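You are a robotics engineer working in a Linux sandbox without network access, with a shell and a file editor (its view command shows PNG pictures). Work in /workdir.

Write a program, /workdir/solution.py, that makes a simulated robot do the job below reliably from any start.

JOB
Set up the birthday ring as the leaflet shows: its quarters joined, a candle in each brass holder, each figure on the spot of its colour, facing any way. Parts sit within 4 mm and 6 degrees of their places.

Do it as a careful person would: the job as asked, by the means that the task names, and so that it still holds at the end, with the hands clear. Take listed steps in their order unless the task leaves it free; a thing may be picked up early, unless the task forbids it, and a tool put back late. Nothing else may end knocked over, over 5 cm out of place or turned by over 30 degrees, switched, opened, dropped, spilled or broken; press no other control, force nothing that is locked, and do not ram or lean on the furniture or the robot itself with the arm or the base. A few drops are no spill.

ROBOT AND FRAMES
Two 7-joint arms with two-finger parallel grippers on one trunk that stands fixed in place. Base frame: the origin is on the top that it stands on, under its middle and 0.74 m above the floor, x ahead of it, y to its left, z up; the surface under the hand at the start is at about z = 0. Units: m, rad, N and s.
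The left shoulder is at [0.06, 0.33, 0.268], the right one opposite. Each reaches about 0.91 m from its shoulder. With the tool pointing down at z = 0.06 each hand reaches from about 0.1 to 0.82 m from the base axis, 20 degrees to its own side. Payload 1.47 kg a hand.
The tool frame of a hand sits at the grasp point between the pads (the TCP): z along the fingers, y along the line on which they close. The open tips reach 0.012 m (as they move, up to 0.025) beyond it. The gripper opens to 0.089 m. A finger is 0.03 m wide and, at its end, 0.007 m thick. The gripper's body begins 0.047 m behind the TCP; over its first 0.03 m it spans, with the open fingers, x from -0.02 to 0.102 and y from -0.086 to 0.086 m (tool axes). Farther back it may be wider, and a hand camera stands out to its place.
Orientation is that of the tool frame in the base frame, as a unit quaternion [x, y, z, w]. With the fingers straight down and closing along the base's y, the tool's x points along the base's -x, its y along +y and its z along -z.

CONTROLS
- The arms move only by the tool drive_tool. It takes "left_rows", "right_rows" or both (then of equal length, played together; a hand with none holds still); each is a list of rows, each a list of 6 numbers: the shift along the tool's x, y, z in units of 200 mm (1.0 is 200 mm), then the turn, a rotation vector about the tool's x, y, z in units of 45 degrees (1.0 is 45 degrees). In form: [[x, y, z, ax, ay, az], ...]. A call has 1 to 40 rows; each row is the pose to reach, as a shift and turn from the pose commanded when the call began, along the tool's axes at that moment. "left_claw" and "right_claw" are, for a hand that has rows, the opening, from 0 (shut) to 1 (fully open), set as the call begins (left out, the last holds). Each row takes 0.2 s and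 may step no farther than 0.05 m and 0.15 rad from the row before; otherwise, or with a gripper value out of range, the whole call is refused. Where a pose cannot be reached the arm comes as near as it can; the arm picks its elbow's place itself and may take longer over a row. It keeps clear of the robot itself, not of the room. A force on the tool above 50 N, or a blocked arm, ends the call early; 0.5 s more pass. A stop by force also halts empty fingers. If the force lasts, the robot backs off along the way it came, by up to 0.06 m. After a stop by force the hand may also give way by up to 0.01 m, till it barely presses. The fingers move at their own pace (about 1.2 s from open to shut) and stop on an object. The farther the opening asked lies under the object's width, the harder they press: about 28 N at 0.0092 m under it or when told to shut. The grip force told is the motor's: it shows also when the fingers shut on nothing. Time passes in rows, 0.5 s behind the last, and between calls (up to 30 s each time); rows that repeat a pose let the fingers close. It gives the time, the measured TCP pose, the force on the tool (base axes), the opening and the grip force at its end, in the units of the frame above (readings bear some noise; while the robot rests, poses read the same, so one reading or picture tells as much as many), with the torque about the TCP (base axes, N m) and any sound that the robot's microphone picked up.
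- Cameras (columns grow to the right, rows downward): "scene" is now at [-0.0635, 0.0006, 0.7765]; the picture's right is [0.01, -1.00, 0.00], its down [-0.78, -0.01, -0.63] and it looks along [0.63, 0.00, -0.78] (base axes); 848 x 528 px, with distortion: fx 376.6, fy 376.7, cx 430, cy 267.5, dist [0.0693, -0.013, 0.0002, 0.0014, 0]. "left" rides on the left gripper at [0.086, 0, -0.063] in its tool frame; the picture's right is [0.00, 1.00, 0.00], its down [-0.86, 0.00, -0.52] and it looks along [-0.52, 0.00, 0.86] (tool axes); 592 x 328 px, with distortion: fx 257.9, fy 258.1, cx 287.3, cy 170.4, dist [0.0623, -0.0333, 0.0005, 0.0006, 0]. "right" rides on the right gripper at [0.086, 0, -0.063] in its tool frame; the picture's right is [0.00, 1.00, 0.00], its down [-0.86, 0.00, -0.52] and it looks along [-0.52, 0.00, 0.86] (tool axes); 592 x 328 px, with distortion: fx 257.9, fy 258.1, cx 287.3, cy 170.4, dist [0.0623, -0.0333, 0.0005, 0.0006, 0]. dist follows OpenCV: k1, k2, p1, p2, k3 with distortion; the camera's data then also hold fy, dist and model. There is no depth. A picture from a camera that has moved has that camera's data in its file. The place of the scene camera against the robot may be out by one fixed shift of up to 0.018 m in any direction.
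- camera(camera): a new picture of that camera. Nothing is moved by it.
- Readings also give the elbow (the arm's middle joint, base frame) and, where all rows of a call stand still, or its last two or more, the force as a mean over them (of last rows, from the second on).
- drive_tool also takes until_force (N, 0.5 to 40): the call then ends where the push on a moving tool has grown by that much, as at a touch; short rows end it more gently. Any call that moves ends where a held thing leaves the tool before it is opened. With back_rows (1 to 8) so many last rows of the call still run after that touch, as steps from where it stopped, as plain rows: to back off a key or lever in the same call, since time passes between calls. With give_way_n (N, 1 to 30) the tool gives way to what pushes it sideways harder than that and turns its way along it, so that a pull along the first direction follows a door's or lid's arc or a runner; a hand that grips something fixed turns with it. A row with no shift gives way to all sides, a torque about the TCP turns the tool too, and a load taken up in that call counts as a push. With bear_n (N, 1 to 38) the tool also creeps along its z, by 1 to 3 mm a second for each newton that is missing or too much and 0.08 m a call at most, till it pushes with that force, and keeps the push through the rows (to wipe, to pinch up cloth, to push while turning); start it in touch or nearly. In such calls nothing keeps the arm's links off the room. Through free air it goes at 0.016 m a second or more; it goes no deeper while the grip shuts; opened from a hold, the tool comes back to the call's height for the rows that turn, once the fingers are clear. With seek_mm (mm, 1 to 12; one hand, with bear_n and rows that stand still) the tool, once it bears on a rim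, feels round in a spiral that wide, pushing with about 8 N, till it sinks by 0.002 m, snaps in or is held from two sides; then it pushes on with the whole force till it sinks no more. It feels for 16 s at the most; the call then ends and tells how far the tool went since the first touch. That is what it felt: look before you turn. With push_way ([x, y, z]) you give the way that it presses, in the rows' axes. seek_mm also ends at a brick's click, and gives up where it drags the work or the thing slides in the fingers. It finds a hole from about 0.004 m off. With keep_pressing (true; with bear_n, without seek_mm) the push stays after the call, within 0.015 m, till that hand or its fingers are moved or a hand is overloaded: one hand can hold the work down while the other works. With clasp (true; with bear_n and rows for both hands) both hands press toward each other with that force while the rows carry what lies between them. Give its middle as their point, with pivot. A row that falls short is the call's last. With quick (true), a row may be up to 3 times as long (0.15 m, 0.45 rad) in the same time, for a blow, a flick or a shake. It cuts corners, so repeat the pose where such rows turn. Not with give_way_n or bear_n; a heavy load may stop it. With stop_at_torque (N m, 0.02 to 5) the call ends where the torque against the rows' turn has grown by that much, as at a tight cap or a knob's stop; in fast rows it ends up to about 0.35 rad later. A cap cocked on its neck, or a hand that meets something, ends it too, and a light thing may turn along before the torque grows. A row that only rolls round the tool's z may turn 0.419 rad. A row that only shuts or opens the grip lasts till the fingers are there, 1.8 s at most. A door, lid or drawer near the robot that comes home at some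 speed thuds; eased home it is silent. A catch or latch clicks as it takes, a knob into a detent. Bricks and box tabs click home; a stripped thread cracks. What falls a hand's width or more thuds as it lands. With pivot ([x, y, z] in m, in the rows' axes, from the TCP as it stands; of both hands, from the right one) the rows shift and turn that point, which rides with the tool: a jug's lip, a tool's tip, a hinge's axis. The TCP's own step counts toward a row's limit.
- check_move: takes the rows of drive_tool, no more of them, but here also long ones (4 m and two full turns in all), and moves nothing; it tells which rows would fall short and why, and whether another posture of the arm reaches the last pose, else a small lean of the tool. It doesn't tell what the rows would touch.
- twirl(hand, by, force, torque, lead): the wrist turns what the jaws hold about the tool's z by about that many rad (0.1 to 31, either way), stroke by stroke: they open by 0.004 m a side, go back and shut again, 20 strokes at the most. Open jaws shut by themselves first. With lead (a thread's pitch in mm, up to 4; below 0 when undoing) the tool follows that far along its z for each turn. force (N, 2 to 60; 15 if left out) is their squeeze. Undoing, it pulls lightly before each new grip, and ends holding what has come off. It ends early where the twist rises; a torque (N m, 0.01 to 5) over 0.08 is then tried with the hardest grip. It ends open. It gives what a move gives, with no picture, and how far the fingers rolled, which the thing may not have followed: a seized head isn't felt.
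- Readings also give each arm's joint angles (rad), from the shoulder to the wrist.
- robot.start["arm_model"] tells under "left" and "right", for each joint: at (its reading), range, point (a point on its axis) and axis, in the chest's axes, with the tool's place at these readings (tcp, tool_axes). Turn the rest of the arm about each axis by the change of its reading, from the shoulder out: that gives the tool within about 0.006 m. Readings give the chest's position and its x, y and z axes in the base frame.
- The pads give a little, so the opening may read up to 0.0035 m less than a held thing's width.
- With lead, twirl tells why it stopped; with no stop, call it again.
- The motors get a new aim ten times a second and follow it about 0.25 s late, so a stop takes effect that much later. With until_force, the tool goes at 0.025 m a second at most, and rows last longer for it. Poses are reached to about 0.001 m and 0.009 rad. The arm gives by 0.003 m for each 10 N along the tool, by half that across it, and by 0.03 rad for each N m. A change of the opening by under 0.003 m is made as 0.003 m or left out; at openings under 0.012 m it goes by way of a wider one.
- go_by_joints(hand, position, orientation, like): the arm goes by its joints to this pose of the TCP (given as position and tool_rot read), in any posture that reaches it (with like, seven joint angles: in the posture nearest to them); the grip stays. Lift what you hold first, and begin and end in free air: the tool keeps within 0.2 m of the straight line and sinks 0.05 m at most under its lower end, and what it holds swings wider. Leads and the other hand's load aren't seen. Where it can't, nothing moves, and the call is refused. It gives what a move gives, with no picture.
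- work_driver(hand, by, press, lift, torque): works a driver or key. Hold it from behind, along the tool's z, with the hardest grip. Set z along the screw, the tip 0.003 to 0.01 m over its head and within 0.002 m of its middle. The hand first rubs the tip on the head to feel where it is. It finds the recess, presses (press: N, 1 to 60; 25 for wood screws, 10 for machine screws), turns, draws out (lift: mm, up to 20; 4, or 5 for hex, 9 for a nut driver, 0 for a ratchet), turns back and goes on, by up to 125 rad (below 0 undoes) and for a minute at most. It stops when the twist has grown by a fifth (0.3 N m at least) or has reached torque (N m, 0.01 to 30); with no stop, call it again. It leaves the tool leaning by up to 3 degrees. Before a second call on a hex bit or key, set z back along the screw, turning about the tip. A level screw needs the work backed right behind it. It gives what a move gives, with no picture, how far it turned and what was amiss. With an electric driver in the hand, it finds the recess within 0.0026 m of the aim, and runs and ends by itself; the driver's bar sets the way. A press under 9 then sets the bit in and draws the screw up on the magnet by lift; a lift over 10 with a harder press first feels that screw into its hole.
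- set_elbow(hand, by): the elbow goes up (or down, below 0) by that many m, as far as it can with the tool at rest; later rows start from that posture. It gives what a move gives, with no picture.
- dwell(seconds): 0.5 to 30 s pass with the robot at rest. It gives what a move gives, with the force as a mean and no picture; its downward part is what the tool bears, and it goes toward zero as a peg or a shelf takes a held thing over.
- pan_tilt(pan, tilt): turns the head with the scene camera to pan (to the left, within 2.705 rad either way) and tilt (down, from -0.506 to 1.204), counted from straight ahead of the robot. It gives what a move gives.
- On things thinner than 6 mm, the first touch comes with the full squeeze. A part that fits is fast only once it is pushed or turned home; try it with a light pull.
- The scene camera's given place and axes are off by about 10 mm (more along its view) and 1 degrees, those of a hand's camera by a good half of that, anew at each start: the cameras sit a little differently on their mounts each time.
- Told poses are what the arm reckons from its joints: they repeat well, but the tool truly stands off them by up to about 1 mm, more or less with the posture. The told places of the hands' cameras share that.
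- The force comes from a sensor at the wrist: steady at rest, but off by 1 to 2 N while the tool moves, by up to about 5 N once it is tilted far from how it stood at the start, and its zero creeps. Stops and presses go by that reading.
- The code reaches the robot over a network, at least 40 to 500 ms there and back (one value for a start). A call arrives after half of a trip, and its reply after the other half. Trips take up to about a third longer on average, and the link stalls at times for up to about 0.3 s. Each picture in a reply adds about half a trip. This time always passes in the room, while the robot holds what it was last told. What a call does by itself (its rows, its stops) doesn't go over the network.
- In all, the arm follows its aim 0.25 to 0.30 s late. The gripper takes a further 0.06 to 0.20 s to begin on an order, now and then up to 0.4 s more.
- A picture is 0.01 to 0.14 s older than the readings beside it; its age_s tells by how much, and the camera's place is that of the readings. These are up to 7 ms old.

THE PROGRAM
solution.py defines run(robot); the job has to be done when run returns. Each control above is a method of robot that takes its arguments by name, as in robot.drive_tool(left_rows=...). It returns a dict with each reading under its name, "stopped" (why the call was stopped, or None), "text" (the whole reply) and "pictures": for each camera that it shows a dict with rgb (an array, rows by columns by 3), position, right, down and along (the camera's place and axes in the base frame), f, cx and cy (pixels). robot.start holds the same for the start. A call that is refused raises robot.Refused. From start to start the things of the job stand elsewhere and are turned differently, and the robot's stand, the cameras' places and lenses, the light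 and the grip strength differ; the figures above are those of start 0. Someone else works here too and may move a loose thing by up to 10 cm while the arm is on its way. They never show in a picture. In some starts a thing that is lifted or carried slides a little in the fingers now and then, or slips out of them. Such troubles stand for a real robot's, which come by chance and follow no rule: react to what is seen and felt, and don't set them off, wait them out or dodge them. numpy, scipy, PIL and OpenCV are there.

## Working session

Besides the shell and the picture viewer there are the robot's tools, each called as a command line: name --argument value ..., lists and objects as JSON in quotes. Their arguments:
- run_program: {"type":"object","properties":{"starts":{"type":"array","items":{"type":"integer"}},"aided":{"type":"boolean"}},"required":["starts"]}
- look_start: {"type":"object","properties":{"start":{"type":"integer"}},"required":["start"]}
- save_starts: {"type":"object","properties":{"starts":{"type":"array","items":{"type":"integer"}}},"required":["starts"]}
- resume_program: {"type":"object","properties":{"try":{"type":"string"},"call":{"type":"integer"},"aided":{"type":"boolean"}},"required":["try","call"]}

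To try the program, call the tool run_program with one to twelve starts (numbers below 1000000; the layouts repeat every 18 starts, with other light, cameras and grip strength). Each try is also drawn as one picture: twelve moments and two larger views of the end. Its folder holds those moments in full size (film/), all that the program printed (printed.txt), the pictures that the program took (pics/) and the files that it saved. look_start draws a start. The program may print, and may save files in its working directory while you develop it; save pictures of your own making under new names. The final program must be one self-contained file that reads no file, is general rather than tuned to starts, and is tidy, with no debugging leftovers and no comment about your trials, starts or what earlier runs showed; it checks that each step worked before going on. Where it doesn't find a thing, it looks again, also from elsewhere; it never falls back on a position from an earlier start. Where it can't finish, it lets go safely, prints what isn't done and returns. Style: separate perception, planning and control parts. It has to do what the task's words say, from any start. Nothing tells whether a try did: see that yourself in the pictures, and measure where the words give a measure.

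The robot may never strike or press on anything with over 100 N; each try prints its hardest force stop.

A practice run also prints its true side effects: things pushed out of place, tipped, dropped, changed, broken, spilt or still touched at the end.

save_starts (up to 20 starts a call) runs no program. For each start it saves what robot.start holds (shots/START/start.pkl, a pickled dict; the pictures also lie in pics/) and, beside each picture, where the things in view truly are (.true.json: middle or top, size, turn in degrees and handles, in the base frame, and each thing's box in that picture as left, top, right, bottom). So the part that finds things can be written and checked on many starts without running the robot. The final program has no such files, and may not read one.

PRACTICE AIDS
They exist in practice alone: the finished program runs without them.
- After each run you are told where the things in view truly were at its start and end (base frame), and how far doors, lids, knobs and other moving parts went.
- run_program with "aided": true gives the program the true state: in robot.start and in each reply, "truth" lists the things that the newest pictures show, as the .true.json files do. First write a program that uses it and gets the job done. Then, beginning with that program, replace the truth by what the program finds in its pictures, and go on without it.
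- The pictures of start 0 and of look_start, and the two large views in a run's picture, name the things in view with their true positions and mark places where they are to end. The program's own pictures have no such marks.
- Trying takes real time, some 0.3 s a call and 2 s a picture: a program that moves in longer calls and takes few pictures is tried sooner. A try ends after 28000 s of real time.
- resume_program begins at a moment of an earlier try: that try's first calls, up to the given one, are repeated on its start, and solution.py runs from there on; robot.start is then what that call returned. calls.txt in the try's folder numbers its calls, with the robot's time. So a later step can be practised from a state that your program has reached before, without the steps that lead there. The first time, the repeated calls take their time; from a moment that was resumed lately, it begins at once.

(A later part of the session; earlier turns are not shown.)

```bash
    """Moves the hands' cameras about in order to find the things and to measure them."""

    def __init__(self, pilot, scene):
        self.pilot, self.scene = pilot, scene

    def first_survey(self):
        """Calibrates both cameras on the blue quarter and finds everything, from high above."""
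        left, right = self.pilot.arms
        unwound = pose((0.42, 0.27, 0.32), tool_axes(90 * DEG * np.sign(left.read("joint angles")[6])))
        views = self._views_from(left, [PARKING["left"]], [unwound])
        blues = []
        for arm in (right, left):
            orbit, blue = self._calibrate(arm)
            views += orbit[:2] + self._views_from(arm, self._scan(arm))
            matching = [view for view in orbit + views
                        if view.camera is arm.camera and agreement([view], shape_of("blue"), blue) > 0.3]
            blues.append(apply(calibrate(matching, shape_of("blue"), blue), shape_of("blue").middle))
        right.parked = True
        if np.linalg.norm(blues[0] - blues[1]) < 4 * MM:
            left.camera.offset = left.camera.offset + blues[0] - blues[1]
        self.scene.find_table(views)
        self.scene.find(views, self.scene.lost())

    def _calibrate(self, arm):
        """Returns an overview, views all round the blue quarter, and its pose."""
        shape, mirror = shape_of("blue"), 1 if arm.side == "right" else -1
        for attempt in range(4):
            views = self._views_from(arm, [shifted(OVERVIEW[arm.side], (0, 0.04 * mirror * attempt, 0))])
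            search = Search(views, (0.33, -0.25, 0.02), (0.75, 0.25, 0.02))
            guesses = search.candidates(shape, "blue", [np.eye(3)], [0], (1, 1, 0, 0, 0, 1), 1 + attempt)
            if not guesses:
                continue
            point = np.clip(apply(guesses[0], shape.middle), (0.45, -0.14, 0), (0.6, 0.14, 1))
            poses = []
            for azimuth, pitch, roll, distance in ORBIT:
                axes = tool_axes(mirror * azimuth * DEG) @ rot_y(pitch * DEG) @ rot_x(mirror * roll * DEG)
                poses.append(pose(point + 5 * MM * UP - distance * axes[:, 2], axes))
            orbit = self._views_from(arm, [T for T in poses if arm.kinematics.posture(T) is not None])
            blue = calibrate(orbit, shape, guesses[0])
            if sum(agreement([view], shape, blue) > 0.75 for view in orbit) >= max(4, len(orbit) - 1):
                return views + orbit, blue
            arm.camera.correction, arm.camera.offset = np.eye(4), np.zeros(3)
        raise Mishap(f"the {arm.side} camera could not be calibrated on the blue quarter")

    @staticmethod
    def _scan(arm):
        return [pose(row[:3], tool_axes(row[3] * DEG)) for row in SCAN[arm.side]]

    @staticmethod
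    def _views_from(arm, poses, via=()):
        """Views from poses that lie so high that straight lines between them are free."""
        views = []
        for T in poses:
            arm.go([*via, T])
            views.append(arm.look())
        return views

    def _visit(self, arm, poses):
        """Views from those of the poses to which there is a free way."""
        views = []
        for T in poses:
            try:
                self.pilot.travel(arm, T, MAX_GAP)
            except Mishap:
                continue
            views.append(arm.look())
        return views

    def views_of(self, point, count):
        """Views of a point from several sides, by the arm at work if it can take them."""
        around = Surroundings(self.scene)
        options = [(arm, find_viewpoints(around, arm.kinematics, arm.view, point, count)) for arm in self.pilot.arms]
        arm, poses = min(options, key=lambda option: (
            np.linalg.norm(point - option[0].kinematics.shoulder) + 0.15 * option[0].parked - len(option[1])))
        if poses and np.linalg.norm(poses[0] - arm.aim) > np.linalg.norm(poses[-1] - arm.aim):
            poses.reverse()
        return self._visit(arm, poses)

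    def search_near(self, point):
        """Looks again at all that lies round a point, and searches there for what is lost."""
        views = self.views_of(point, 4)
        self.scene.check(views)
        reach = np.array([0.2, 0.2, 1])
        area = np.clip([point - reach, point + reach], *WORK_AREA)
        if views and self.scene.lost():
            self.scene.find(views, self.scene.lost(), area)
        return views

    def search_everywhere(self):
        """Scans the whole work area again."""
        views = []
        for arm in sorted(self.pilot.arms, key=lambda arm: arm.parked):
            views += self._visit(arm, [OVERVIEW[arm.side], *self._scan(arm)])
        self.scene.check(views)
        self.scene.find(views, self.scene.lost())

    def inspect(self, site):
        """Measures all parts of the ring anew, each from several sides."""
        arm, views = self.pilot.left, []
        for turn in np.arange(-120, 121, 60) * DEG:
            azimuth = arm.kinematics.heading(site[:3, 3]) + turn
            views += self._visit(arm, [pose(site[:3, 3] + polar(0.03, azimuth) + 0.19 * UP, tool_axes(azimuth))])
        self.scene.check(views)
        for part in self.scene.parts:
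            if part.T is not None:
                self.scene.refit(part, best_views(views, part.middle, 5))
E
cat > src/m_handle.py <<'E'


# =============================================================================
# Control: taking and putting
# =============================================================================

HOVER = 8 * MM


def difference(first, second, point):
    """How far a point moves, and by what angle, between two poses of one thing."""
    motion = second @ inverse(first)
    return np.linalg.norm(apply(motion, point) - point), np.linalg.norm(rotation_vector(motion[:3, :3]))


class Handler:
    """Carries out planned moves by sight and by touch."""

    def __init__(self, pilot, planner, scene):
        self.pilot, self.planner, self.scene = pilot, planner, scene

    def take(self, move):
        """Grips a part and lifts it; returns False if a look shows that the plan doesn't fit it."""
        arm, part, grasp, way = move.arm, move.part, move.grasp, move.pick.way
        planned, middle = part.T, part.middle
        self.pilot.travel(arm, way[-1], grasp.opening)
        level = self._outlook(arm, way, middle)
        if level < len(way) - 1 and not arm.feel([way[level]]):
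            self._retreat(arm, way)
            raise Mishap(f"something is in the way above the {part.kind}")
        self._watch(arm, [part])
        shift, turn = difference(planned, part.T, middle)
        if shift > 3 * MM or turn > 8 * DEG:
            return False
        way = [arm.aim @ inverse(arm.view.tool) @ part.T @ inverse(planned) @ T for T in way]
        if not (arm.feel([way[2], shifted(way[0], 4 * MM * UP)]) and arm.feel(way[:1], 2 * MM)):
            if arm.T[2, 3] - way[0][2, 3] > 3 * MM:
                self._retreat(arm, way)
                raise Mishap(f"the fingers met something beside the {part.kind}")
            arm.go([shifted(arm.aim, 1 * MM * UP)])
        arm.set_gap(0)
        if not -4.5 * MM < arm.gap - grasp.width < 2.5 * MM:
            arm.set_gap(grasp.opening)
            self._retreat(arm, way)
            raise Mishap(f"the fingers did not close on the {part.kind} as they should")
        arm.load, arm.grasp, part.placed = part, grasp, False
        if not arm.feel([way[2], way[-1]], force=15):
            raise Mishap(f"the {part.kind} is caught")
        return True

    def put(self, arm, seat, release):
        """Brings the held part into its seat, lets go and looks at the result."""
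        part, way, trust = arm.load, release.way, 1.2 * MM
        self.pilot.travel(arm, way[-1])
        if not arm.feel([shifted(way[0], max(seat.depth + HOVER, 0.015) * UP)]):
            arm.feel([shifted(arm.aim, HOVER * UP)])
        misses = 0
        for _ in range(9):
            tool = self._aim(arm, seat, trust)
            if difference(way[0], tool, tool[:3, 3])[1] > 5 * DEG or np.linalg.norm((way[0] - tool)[:3, 3]) > 5 * MM:
                way = self.planner.way_into(arm, tool)
                if not way:
                    raise Mishap(f"the {part.kind} has shifted too far in the fingers")
            target = arm.aim @ inverse(arm.view.tool) @ tool
            above = shifted(target, (seat.depth + HOVER) * UP)
            far = np.linalg.norm((above - arm.aim)[:2, 3]) > 4 * MM or difference(above, arm.aim, UP)[1] > 4 * DEG
            if not arm.feel([above]) or far:
                continue
            height = self._lower(arm, target, seat.depth, misses > 1)
            if height < max(seat.depth / 2, 4 * MM):
                break
            misses += 1
            if abs(height - seat.depth) < 7 * MM and part.kind not in QUARTERS:
                felt = shifted(arm.T @ inverse(arm.grasp.T), (seat.depth - height) * UP)
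                arm.grasp, trust = Grasp(inverse(felt) @ arm.T, arm.grasp.width), 0.5 * MM
            arm.feel([shifted(target, (height + HOVER / 2) * UP)], force=15)
            if misses > 3:
                raise Mishap(f"the {part.kind} does not go in")
        else:
            raise Mishap(f"the {part.kind} could not be brought over its place")
        part.T, arm.load = tool @ inverse(arm.grasp.T), None
        arm.set_gap(arm.grasp.opening)
        way = [shifted(T, arm.aim[:3, 3] - way[0][:3, 3]) for T in way]
        self._retreat(arm, way[:self._outlook(arm, way, part.middle) + 1])
        self._watch(arm, [*seat.hosts, part])

    def _aim(self, arm, seat, trust):
        """Measures the held part and its hosts in one picture; returns the tool pose that seats it."""
        part, view = arm.load, arm.look()
        held = fit_held(view, part.shape, inverse(arm.grasp.T), trust, self.scene.known([part]))
        if held is None:
            raise Mishap(f"the {part.kind} does not sit in the fingers as it should")
        arm.grasp, part.T = Grasp(inverse(held), arm.grasp.width), view.tool @ held
        self._update(view, seat.hosts, part)
        goal = seat.T
        if part.kind not in QUARTERS:
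            goal = pose(goal[:3, 3], rotation(swing(part.T[:3, 2], goal[:3, 2])) @ part.T[:3, :3])
        return goal @ arm.grasp.T

    @staticmethod
    def _lower(arm, target, depth, seek):
        """Lowers the held part till it touches; returns how far above its seat it then is."""
        stops = [shifted(target, height * UP) for height in (max(depth - 4 * MM, 0), 3 * MM, -6 * MM)]
        fine = 2 * MM
        arm.follow(arm.kinematics.line(arm.aim, stops[-1], step=2.5 * MM), until_force=TOUCH)
        if seek and arm.T[2, 3] - target[2, 3] > depth / 2:
            arm.drive([arm.aim] * 2, bear_n=6, seek_mm=3, push_way=(-UP @ arm.aim[:3, :3]).tolist())
            arm.told_aim = arm.told
        return arm.T[2, 3] - target[2, 3]

    def set_down(self, arm):
        """Frees the hand of its load: at a free spot if it can, otherwise where it is."""
        arm.feel([shifted(arm.aim, 0.03 * UP)], force=10)
        plan = self.planner.plan_rest(arm)
        if plan:
            try:
                self.put(arm, *plan)
            except Mishap:
                pass
        if arm.load:
            part = arm.load
            arm.feel([pose(np.r_[arm.aim[:2, 3], 0.025], arm.aim[:3, :3])], 5 * MM)
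            part.T, arm.load = arm.T @ inverse(arm.grasp.T), None
            part.forget()
            arm.set_gap(arm.grasp.opening)
            arm.feel([shifted(arm.aim, 0.08 * UP)])

    @staticmethod
    def _outlook(arm, way, point):
        """The last pose of a way from which the camera has a point well in its picture."""
        return max([index for index in range(3, len(way)) if arm.view.would_frame(way[index], point)]
                   or [len(way) - 1])

    @staticmethod
    def _retreat(arm, way):
        arm.feel([T for T in (way[2], way[-1]) if T[2, 3] > arm.aim[2, 3]] or [way[-1]], force=10)

    def _watch(self, arm, parts):
        self._update(arm.look(), parts)

    def _update(self, view, parts, held=None):
        """Checks the scene against a view and measures these parts; a quarter beneath them goes first."""
        gone = self.scene.check([view], held)
        beneath = [quarter for quarter in self.scene.parts if quarter.kind in QUARTERS and quarter.placed and any(
            part.T is not None and part.kind not in QUARTERS and np.linalg.norm(part.middle - quarter.middle) < 0.04
            for part in parts)]
        for part in dict.fromkeys([*beneath, *parts]):
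            if part.T is not None:
                self.scene.refit(part, [view])
            if part.T is None:
                raise Mishap(f"the {part.kind} is not where it was")
        if gone and held is None:
            raise Mishap(f"the {gone[0].kind} is not where it was")
E
cat > src/n_job.py <<'E'


# =============================================================================
# The job
# =============================================================================

STEPS = (("blue",), ("red", "green"), ("yellow",), ("holder",), ("star", "boat", "tree", "lighthouse"),
         ("house", "four", "heart", "fish"), ("candle",))
# How far a part may be off its seat, sideways, upwards and by its turn: to count as
# sitting in it at all, and to be left as it is.
SEATED = (5 * MM, 5 * MM, 12 * DEG)
NEAT = {"quarter": (1.8 * MM, 2.5 * MM, 1.2 * DEG), "peg": (3 * MM, 2.8 * MM, 5 * DEG)}
MOST_TRIES = 9


class Job:
    """Works through the leaflet's steps, always from what the cameras last showed."""

    def __init__(self, robot):
        self.scene = Scene()
        self.pilot = Pilot(robot, self.scene)
        self.lookout = Lookout(self.pilot, self.scene)
        self.planner = Planner(self.scene, self.pilot.arms)
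        self.handler = Handler(self.pilot, self.planner, self.scene)
        self.tries = dict.fromkeys(self.scene.parts, 0)
        self.redone = dict.fromkeys(self.scene.parts, 0)
        self.missing = set()

    def build(self):
        self.lookout.first_survey()
        doubted, inspections = [], 0
        while inspections < 4:
            self.find_lost()
            self.take_stock(doubted)
            move = self.choose_move()
            if move:
                doubted = self.attempt(move)
            elif doubted == self.scene.parts:
                break
            else:
                self.lookout.inspect(self.planner.site)
                doubted, inspections, self.missing = self.scene.parts, inspections + 1, set()

    def attempt(self, move):
        """Carries out a move and clears up after a mishap; returns the parts that it has seated."""
        self.tries[move.part] += 1
        try:
            if self.handler.take(move):
                self.handler.put(move.arm, move.seat, move.release)
                return [move.part] if move.seat.final else []
        except Mishap as mishap:
            print(f"Trouble: {mishap}.")
            point = move.arm.aim[:3, 3] * (1, 1, 0)
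            self.free_hand(move.arm)
            if not set(self.scene.lost()) - self.missing:
                views = self.lookout.search_near(point)
                for part in self.scene.parts:
                    if part.T is not None and np.linalg.norm(part.middle - point) < 0.12:
                        self.scene.refit(part, best_views(views, part.middle, 4))
        return []

    def free_hand(self, arm):
        try:
            if arm.load:
                self.handler.set_down(arm)
        except Mishap as mishap:
            print(f"Trouble: {mishap}.")

    def find_lost(self):
        """Searches for lost things: where they were last seen, then everywhere."""
        for wide in (False, True, False, True):
            lost = [thing for thing in self.scene.lost() if thing not in self.missing]
            if lost and wide:
                self.lookout.search_everywhere()
            for thing in [] if wide else lost:
                if thing.T is None and thing.last_seen is not None:
                    self.lookout.search_near(thing.last_seen * (1, 1, 0))
        self.missing = set(self.scene.lost())

    def take_stock(self, doubted):
        """Works out which parts are in their places; the doubted ones have to sit neatly."""
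        scene, planner = self.scene, self.planner
        for part in scene.parts:
            part.placed = False
        blue = scene.of_kind("blue")[0]
        if planner.site is None or (blue.T is not None and not planner.adopt_site(blue)):
            planner.choose_site()
        for part in (part for step in STEPS for part in scene.parts if part.kind in step and part.T is not None):
            misfits = [np.abs(seat.misfit(part)) for seat in seats_for(scene, part, planner.site)]
            part.placed = any((misfit < SEATED).all() for misfit in misfits)
            if part.placed and part in doubted and self.redone[part] < 2 and not scene.riders(part):
                neat = NEAT["quarter" if part.kind in QUARTERS else "peg"]
                part.placed = part is blue or any((misfit < neat).all() for misfit in misfits)
                self.redone[part] += not part.placed

    def choose_move(self):
        """The next move: lying parts are stood up while there is room, then come the leaflet's steps."""
        open_parts = [part for part in self.scene.parts
                      if part.T is not None and not part.placed and self.tries[part] < MOST_TRIES]
        if not any(part.placed for part in self.scene.parts):
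            lying = [part for part in open_parts if not part.upright]
            move = self.cheapest(lying, self.planner.set_aside)
            if move:
                return move
        for step in STEPS:
            move = self.cheapest([part for part in open_parts if part.kind in step], self.planner.next_move)
            if move:
                return move
        return None

    def cheapest(self, parts, plan):
        """The cheapest of the parts' moves or, if something is in its way, the move that clears that."""
        moves = []
        for move in filter(None, map(plan, parts)):
            moves.append(move)
            if move.cost < 3:
                break
        for move in sorted(moves, key=lambda move: move.cost):
            keep_off = []
            while move and move.blockers and len(keep_off) < 8:
                keep_off += [(move.pick.way[0][:3, 3], 0.12, 6), (move.release.way[0][:3, 3], 0.08, 6)]
                blocker = move.blockers[0]
                move = self.planner.set_aside(blocker, keep_off) if self.tries[blocker] < MOST_TRIES else None
            if move and not move.blockers:
                return move
        return None

    def finish(self):
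        """Frees the hands, takes them clear and tells what isn't done."""
        for arm in self.pilot.arms:
            self.free_hand(arm)
            try:
                self.pilot.park(arm)
            except Mishap as mishap:
                print(f"Trouble: {mishap}.")
        undone = [part.kind + (" quarter" if part.kind in QUARTERS else "")
                  for part in self.scene.parts if not part.placed]
        print("Not in place: " + ", ".join(undone) + "." if undone else "The birthday ring is set up.")


def run(robot):
    job = Job(robot)
    try:
        job.build()
    except (Mishap, robot.Refused) as reason:
        print(f"Cannot go on: {reason}.")
    job.finish()
E
python - <<'E'
s=open('src/f_scene.py').read()
s=s.replace('''    def shift(self, part, T):
        """Gives a part a new pose; what stands in its holes goes along."""
        holes = apply(part.T, HOLES.get(part.kind, np.empty((0, 3))))
        for other in self.parts:
            if other.T is not None and (np.linalg.norm(holes - other.T[:3, 3], axis=1) < 5 * MM).any():
                self.shift(other, T @ inverse(part.T) @ other.T)
        part.T = T
''','''    def riders(self, part):
        """The parts that stand in a part's holes."""
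        holes = apply(part.T, HOLES.get(part.kind, np.empty((0, 3))))
        return [other for other in self.parts
                if other.T is not None and (np.linalg.norm(holes - other.T[:3, 3], axis=1) < 5 * MM).any()]

    def shift(self, part, T):
        """Gives a part a new pose; its riders go along."""
        for rider in self.riders(part):
            self.shift(rider, T @ inverse(part.T) @ rider.T)
        part.T = T
''')
s=s.replace('''    def known(self, without=()):''','''    def lost(self):
        return [thing for thing in (*self.furniture.values(), *self.parts) if thing.T is None]

    def known(self, without=()):''')
open('src/f_scene.py','w').write(s)
s=open('src/i_plan.py').read()
s=s.replace('''    def _site_cost(self, site):''','''    def adopt_site(self, blue):
        """Takes the blue quarter's pose as the site if it lies there or is joined; returns whether it did."""
        own = pose(blue.T[:3, 3] * (1, 1, 0), rot_z(yaw_of(blue.T)))
        shift, turn = difference(self.site, blue.T, blue.middle)
        joined = any(part.T is not None and difference(own @ pose(axes=rot_z(QUARTERS[part.kind][0])),
                                                       part.T, part.middle)[0] < 8 * MM
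                     for part in self.scene.parts if part.kind in ("red", "green"))
        if joined or (shift < 6 * MM and turn < 3 * DEG):
            self.site = own
        return self.site is own

    def _site_cost(self, site):''')
s=s.replace('''    def next_move(self, part):''','''    def way_into(self, arm, tool):
        """A free way for an arm and its load into a tool pose, or None."""
        access = find_access(Surroundings(self.scene, [arm.load]), arm.kinematics, tool, arm.grasp, arm.load.shape)
        return access.way if access and not access.blockers else None

    def plan_rest(self, arm):
        """A free spot for what an arm holds, standing or else lying, and the way to it; or None."""
        part = arm.load
        part.T = arm.aim @ inverse(arm.grasp.T)
        around, yaws = Surroundings(self.scene, [part]), np.arange(8) * 45 * DEG
        attitudes = [(np.eye(3), yaws if part.kind in QUARTERS else [0])]
        for attitude, turns in attitudes + [(lying_attitude(part), yaws)] * (part.kind not in QUARTERS):
            seats = self.resting_seats(part, attitude, turns, count=30)
            found = seats and self.best_release(around, arm, part, arm.grasp, seats, BLOCKER_COST + 2)
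            if found and not found[1].blockers:
                return found[:2]
        return None

    def next_move(self, part):''')
s=s.replace('''        if tilt_of(part.T) > 130 * DEG or not part.shape.sidedness:
            attitude = rot_y(-90 * DEG)
        else:
            attitude = rot_x(np.copysign(95 * DEG, part.T[2, 1]))
        origin, scored = part.T, []
''','''        attitude, origin, scored = lying_attitude(part), part.T, []
''')
s=s.replace('''def arm_costs(arm, tools):''','''def lying_attitude(part):
    """How a part lies on a level place, with that side up which is the upper one now."""
    if part.shape.sidedness:
        return rot_x(np.copysign(95 * DEG, part.T[2, 1]))
    return rot_y(-90 * DEG) @ rot_z(-np.arctan2(part.T[2, 1], part.T[2, 0]))


def arm_costs(arm, tools):''')
open('src/i_plan.py','w').write(s)
s=open('src/m_handle.py').read()
a=s.index('def difference'); b=s.index('class Handler'); d=s[a:b]; s=s[:a]+s[b:]
open('src/m_handle.py','w').write(s)
s=open('src/b_geom.py').read()
s=s.replace('def tilt_of(T):',d+'def tilt_of(T):')
open('src/b_geom.py','w').write(s)
E
cat > rec.py <<'E'


# ---- development instrumentation ----
import time as _time, pickle as _pickle, traceback as _tb
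np.set_printoptions(precision=4, suppress=True, linewidth=200)
class Recorder:
    def __init__(s, robot):
        s.robot, s.start, s.Refused, s.log = robot, robot.start, robot.Refused, [('start', {}, robot.start)]
    def __getattr__(s, name):
        def call(**kw):
            try:
                r = getattr(s.robot, name)(**kw)
            except s.Refused as e:
                s.log.append((name, kw, str(e))); raise
            s.log.append((name, kw, r))
            t = r.get('text', '')
            if name != 'camera':
                odd = [l for l in t.split('\n') if not l.startswith(('time', 'left', 'right', 'chest', 'head')) and 'as much as was asked' not in l]
                if odd: _p('    !!', ' | '.join(odd)[:400])
            return r
        return call
    def save(s):
        _pickle.dump(s.log, open('rec.pkl', 'wb'))
_R = None
def _p(*a): print(f'[{len(_R.log) - 1}]', *a)
def _d(T):
    az, le = azimuth_and_lean(T); return f'{T[:3,3].round(3)} az{az/DEG:.0f} lean{np.linalg.norm(le)/DEG:.0f}'
def _m(v): return '(' + ' '.join(f'{x:.1f}' for x in v) + ')'
def _delta(A, B, p):
    D = B @ inverse(A); return _m((apply(D, p) - p) * 1000) + _m(rotation_vector(D[:3, :3]) / DEG)
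def _wrap(owner, name):
    def deco(f):
        old = owner[name] if isinstance(owner, dict) else getattr(owner, name)
        static = not isinstance(owner, dict) and isinstance(owner.__dict__[name], staticmethod)
        new = lambda *a, **k: f(old, *a, **k)
        if isinstance(owner, dict): owner[name] = new
        else: setattr(owner, name, staticmethod(new) if static else new)
    return deco
@_wrap(Job, 'attempt')
def _(old, job, m):
    a = m.arm; e = a.read('elbow') - a.kinematics.shoulder; h = a.kinematics.heading(a.T[:3, 3])
    _p(f'MOVE {m.part.kind} {a.side[0]} c{m.cost:.1f} (g{m.grasp.cost:.1f} p{m.pick.cost:.1f} r{m.release.cost:.1f}) w{m.grasp.width*1000:.0f} {_d(m.pick.way[0])} -> {_d(m.release.way[0])}', 'FINAL' if m.seat.final else f'tilt{tilt_of(m.seat.T)/DEG:.0f}', f'elbow {1000*(e[1]*np.cos(h)-e[0]*np.sin(h)):.0f} t={a.reading["time_s"]:.0f}')
    r = old(job, m)
    if r and m.part.T is not None and all(h.T is not None for h in m.seat.hosts): _p('    misfit', _m(np.array(m.seat.misfit(m.part)) * (1000, 1000, 1 / DEG)))
    return r
@_wrap(Scene, 'refit')
def _(old, sc, part, views):
    T, mid = part.T, part.middle; old(sc, part, views)
    if part.T is None: _p('    refit', part.kind, 'LOST')
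    elif part.T is T: _p('    refit', part.kind, 'unseen')
    else: _p('    refit', part.kind, _delta(T, part.T, mid), f'{agreement(views, part.shape, part.T, sc.known([part])):.2f}')
@_wrap(Scene, 'check')
def _(old, sc, *a):
    g = old(sc, *a)
    if g: _p('    gone', [(p.kind, p.last_seen.round(3)) for p in g])
    return g
@_wrap(Scene, 'find')
def _(old, sc, views, things, *a):
    t = _time.time(); old(sc, views, things, *a)
    _p(f'FIND {len(views)} views {_time.time()-t:.0f}s', ' '.join(f'{p.kind}:{p.score:.2f}' + (f'@{p.middle.round(3)}/{tilt_of(p.T)/DEG:.0f}' if p.T is not None and len(things) < 8 else '') for p in things if p.score < 0.72 or len(things) < 8))
@_wrap(globals(), 'fit_held')
def _(old, view, shape, held, trust, occ):
    r = old(view, shape, held, trust, occ)
    _p('    held', None if r is None else _delta(held, r, np.array([0, 0, .018])) + f' {agreement([view], shape, view.tool @ r, occ):.2f}')
    return r
@_wrap(Handler, '_lower')
def _(old, arm, target, depth, seek):
    e0 = _delta(arm.aim, arm.T, arm.aim[:3, 3]); h = old(arm, target, depth, seek)
    _p(f'    lower {h*1000:.1f} of {depth*1000:.0f}', 'seek' if seek else '', 'F', arm.read('ft_force'), 'gap', arm.gap, 'off', _m((arm.T - target)[:2, 3] * 1000))
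    return h
@_wrap(Arm, 'look')
def _(old, arm):
    v = old(arm); v.index = len(_R.log) - 1; v.aim = arm.aim; _VIEWS.append(v); return v
_VIEWS = []
_run = run
def run(robot):
    global _R
    _R = Recorder(robot); t = _time.time()
    try: _run(_R)
    except Exception: print(_tb.format_exc())
    finally:
        print(f'{len(_R.log)} calls, {len(_VIEWS)} pictures, {_time.time()-t:.0f}s real, cpu {_time.process_time():.0f}s')
        if not hasattr(robot, 'replay'): _R.save()
E
cat > replay.py <<'E'
"""python replay.py RUN : feeds a run's recorded replies to the present solution.py"""
import sys,pickle,numpy as np
class Done(BaseException): pass
class Replay:
    replay=True
    class Refused(Exception): pass
    def __init__(s,run,upto=10**6): s.log=pickle.load(open(f'/workdir/runs/{run}/rec.pkl','rb')); s.start=s.log[0][2]; s.i=0; s.upto=upto
    def __getattr__(s,name):
        def call(**kw):
            s.i+=1
            if s.i>=min(len(s.log),s.upto) or s.log[s.i][0]!=name: print('replay ends at',s.i); raise Done
            if isinstance(s.log[s.i][2],str): raise s.Refused(s.log[s.i][2])
            return s.log[s.i][2]
        return call
def replay(run,upto=10**6,quiet=False,file='/workdir/solution.py'):
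    import types,io,contextlib
    m=types.ModuleType('sol'); sys.modules['sol']=m; exec(compile(open(file).read(),file,'exec'),m.__dict__)
    init=m.Job.__init__
    def keep(job,robot): init(job,robot); m.JOB=job
    m.Job.__init__=keep
    with contextlib.redirect_stdout(io.StringIO() if quiet else sys.stdout):
        try: m.run(Replay(run,upto))
        except Done: pass
    return m
if __name__=='__main__': replay(sys.argv[1],*map(int,sys.argv[2:]))
E
python build.py rec.py; python -c "import solution"; python -m pyflakes core.py 2>/dev/null | head
```

```text
(no output)
```

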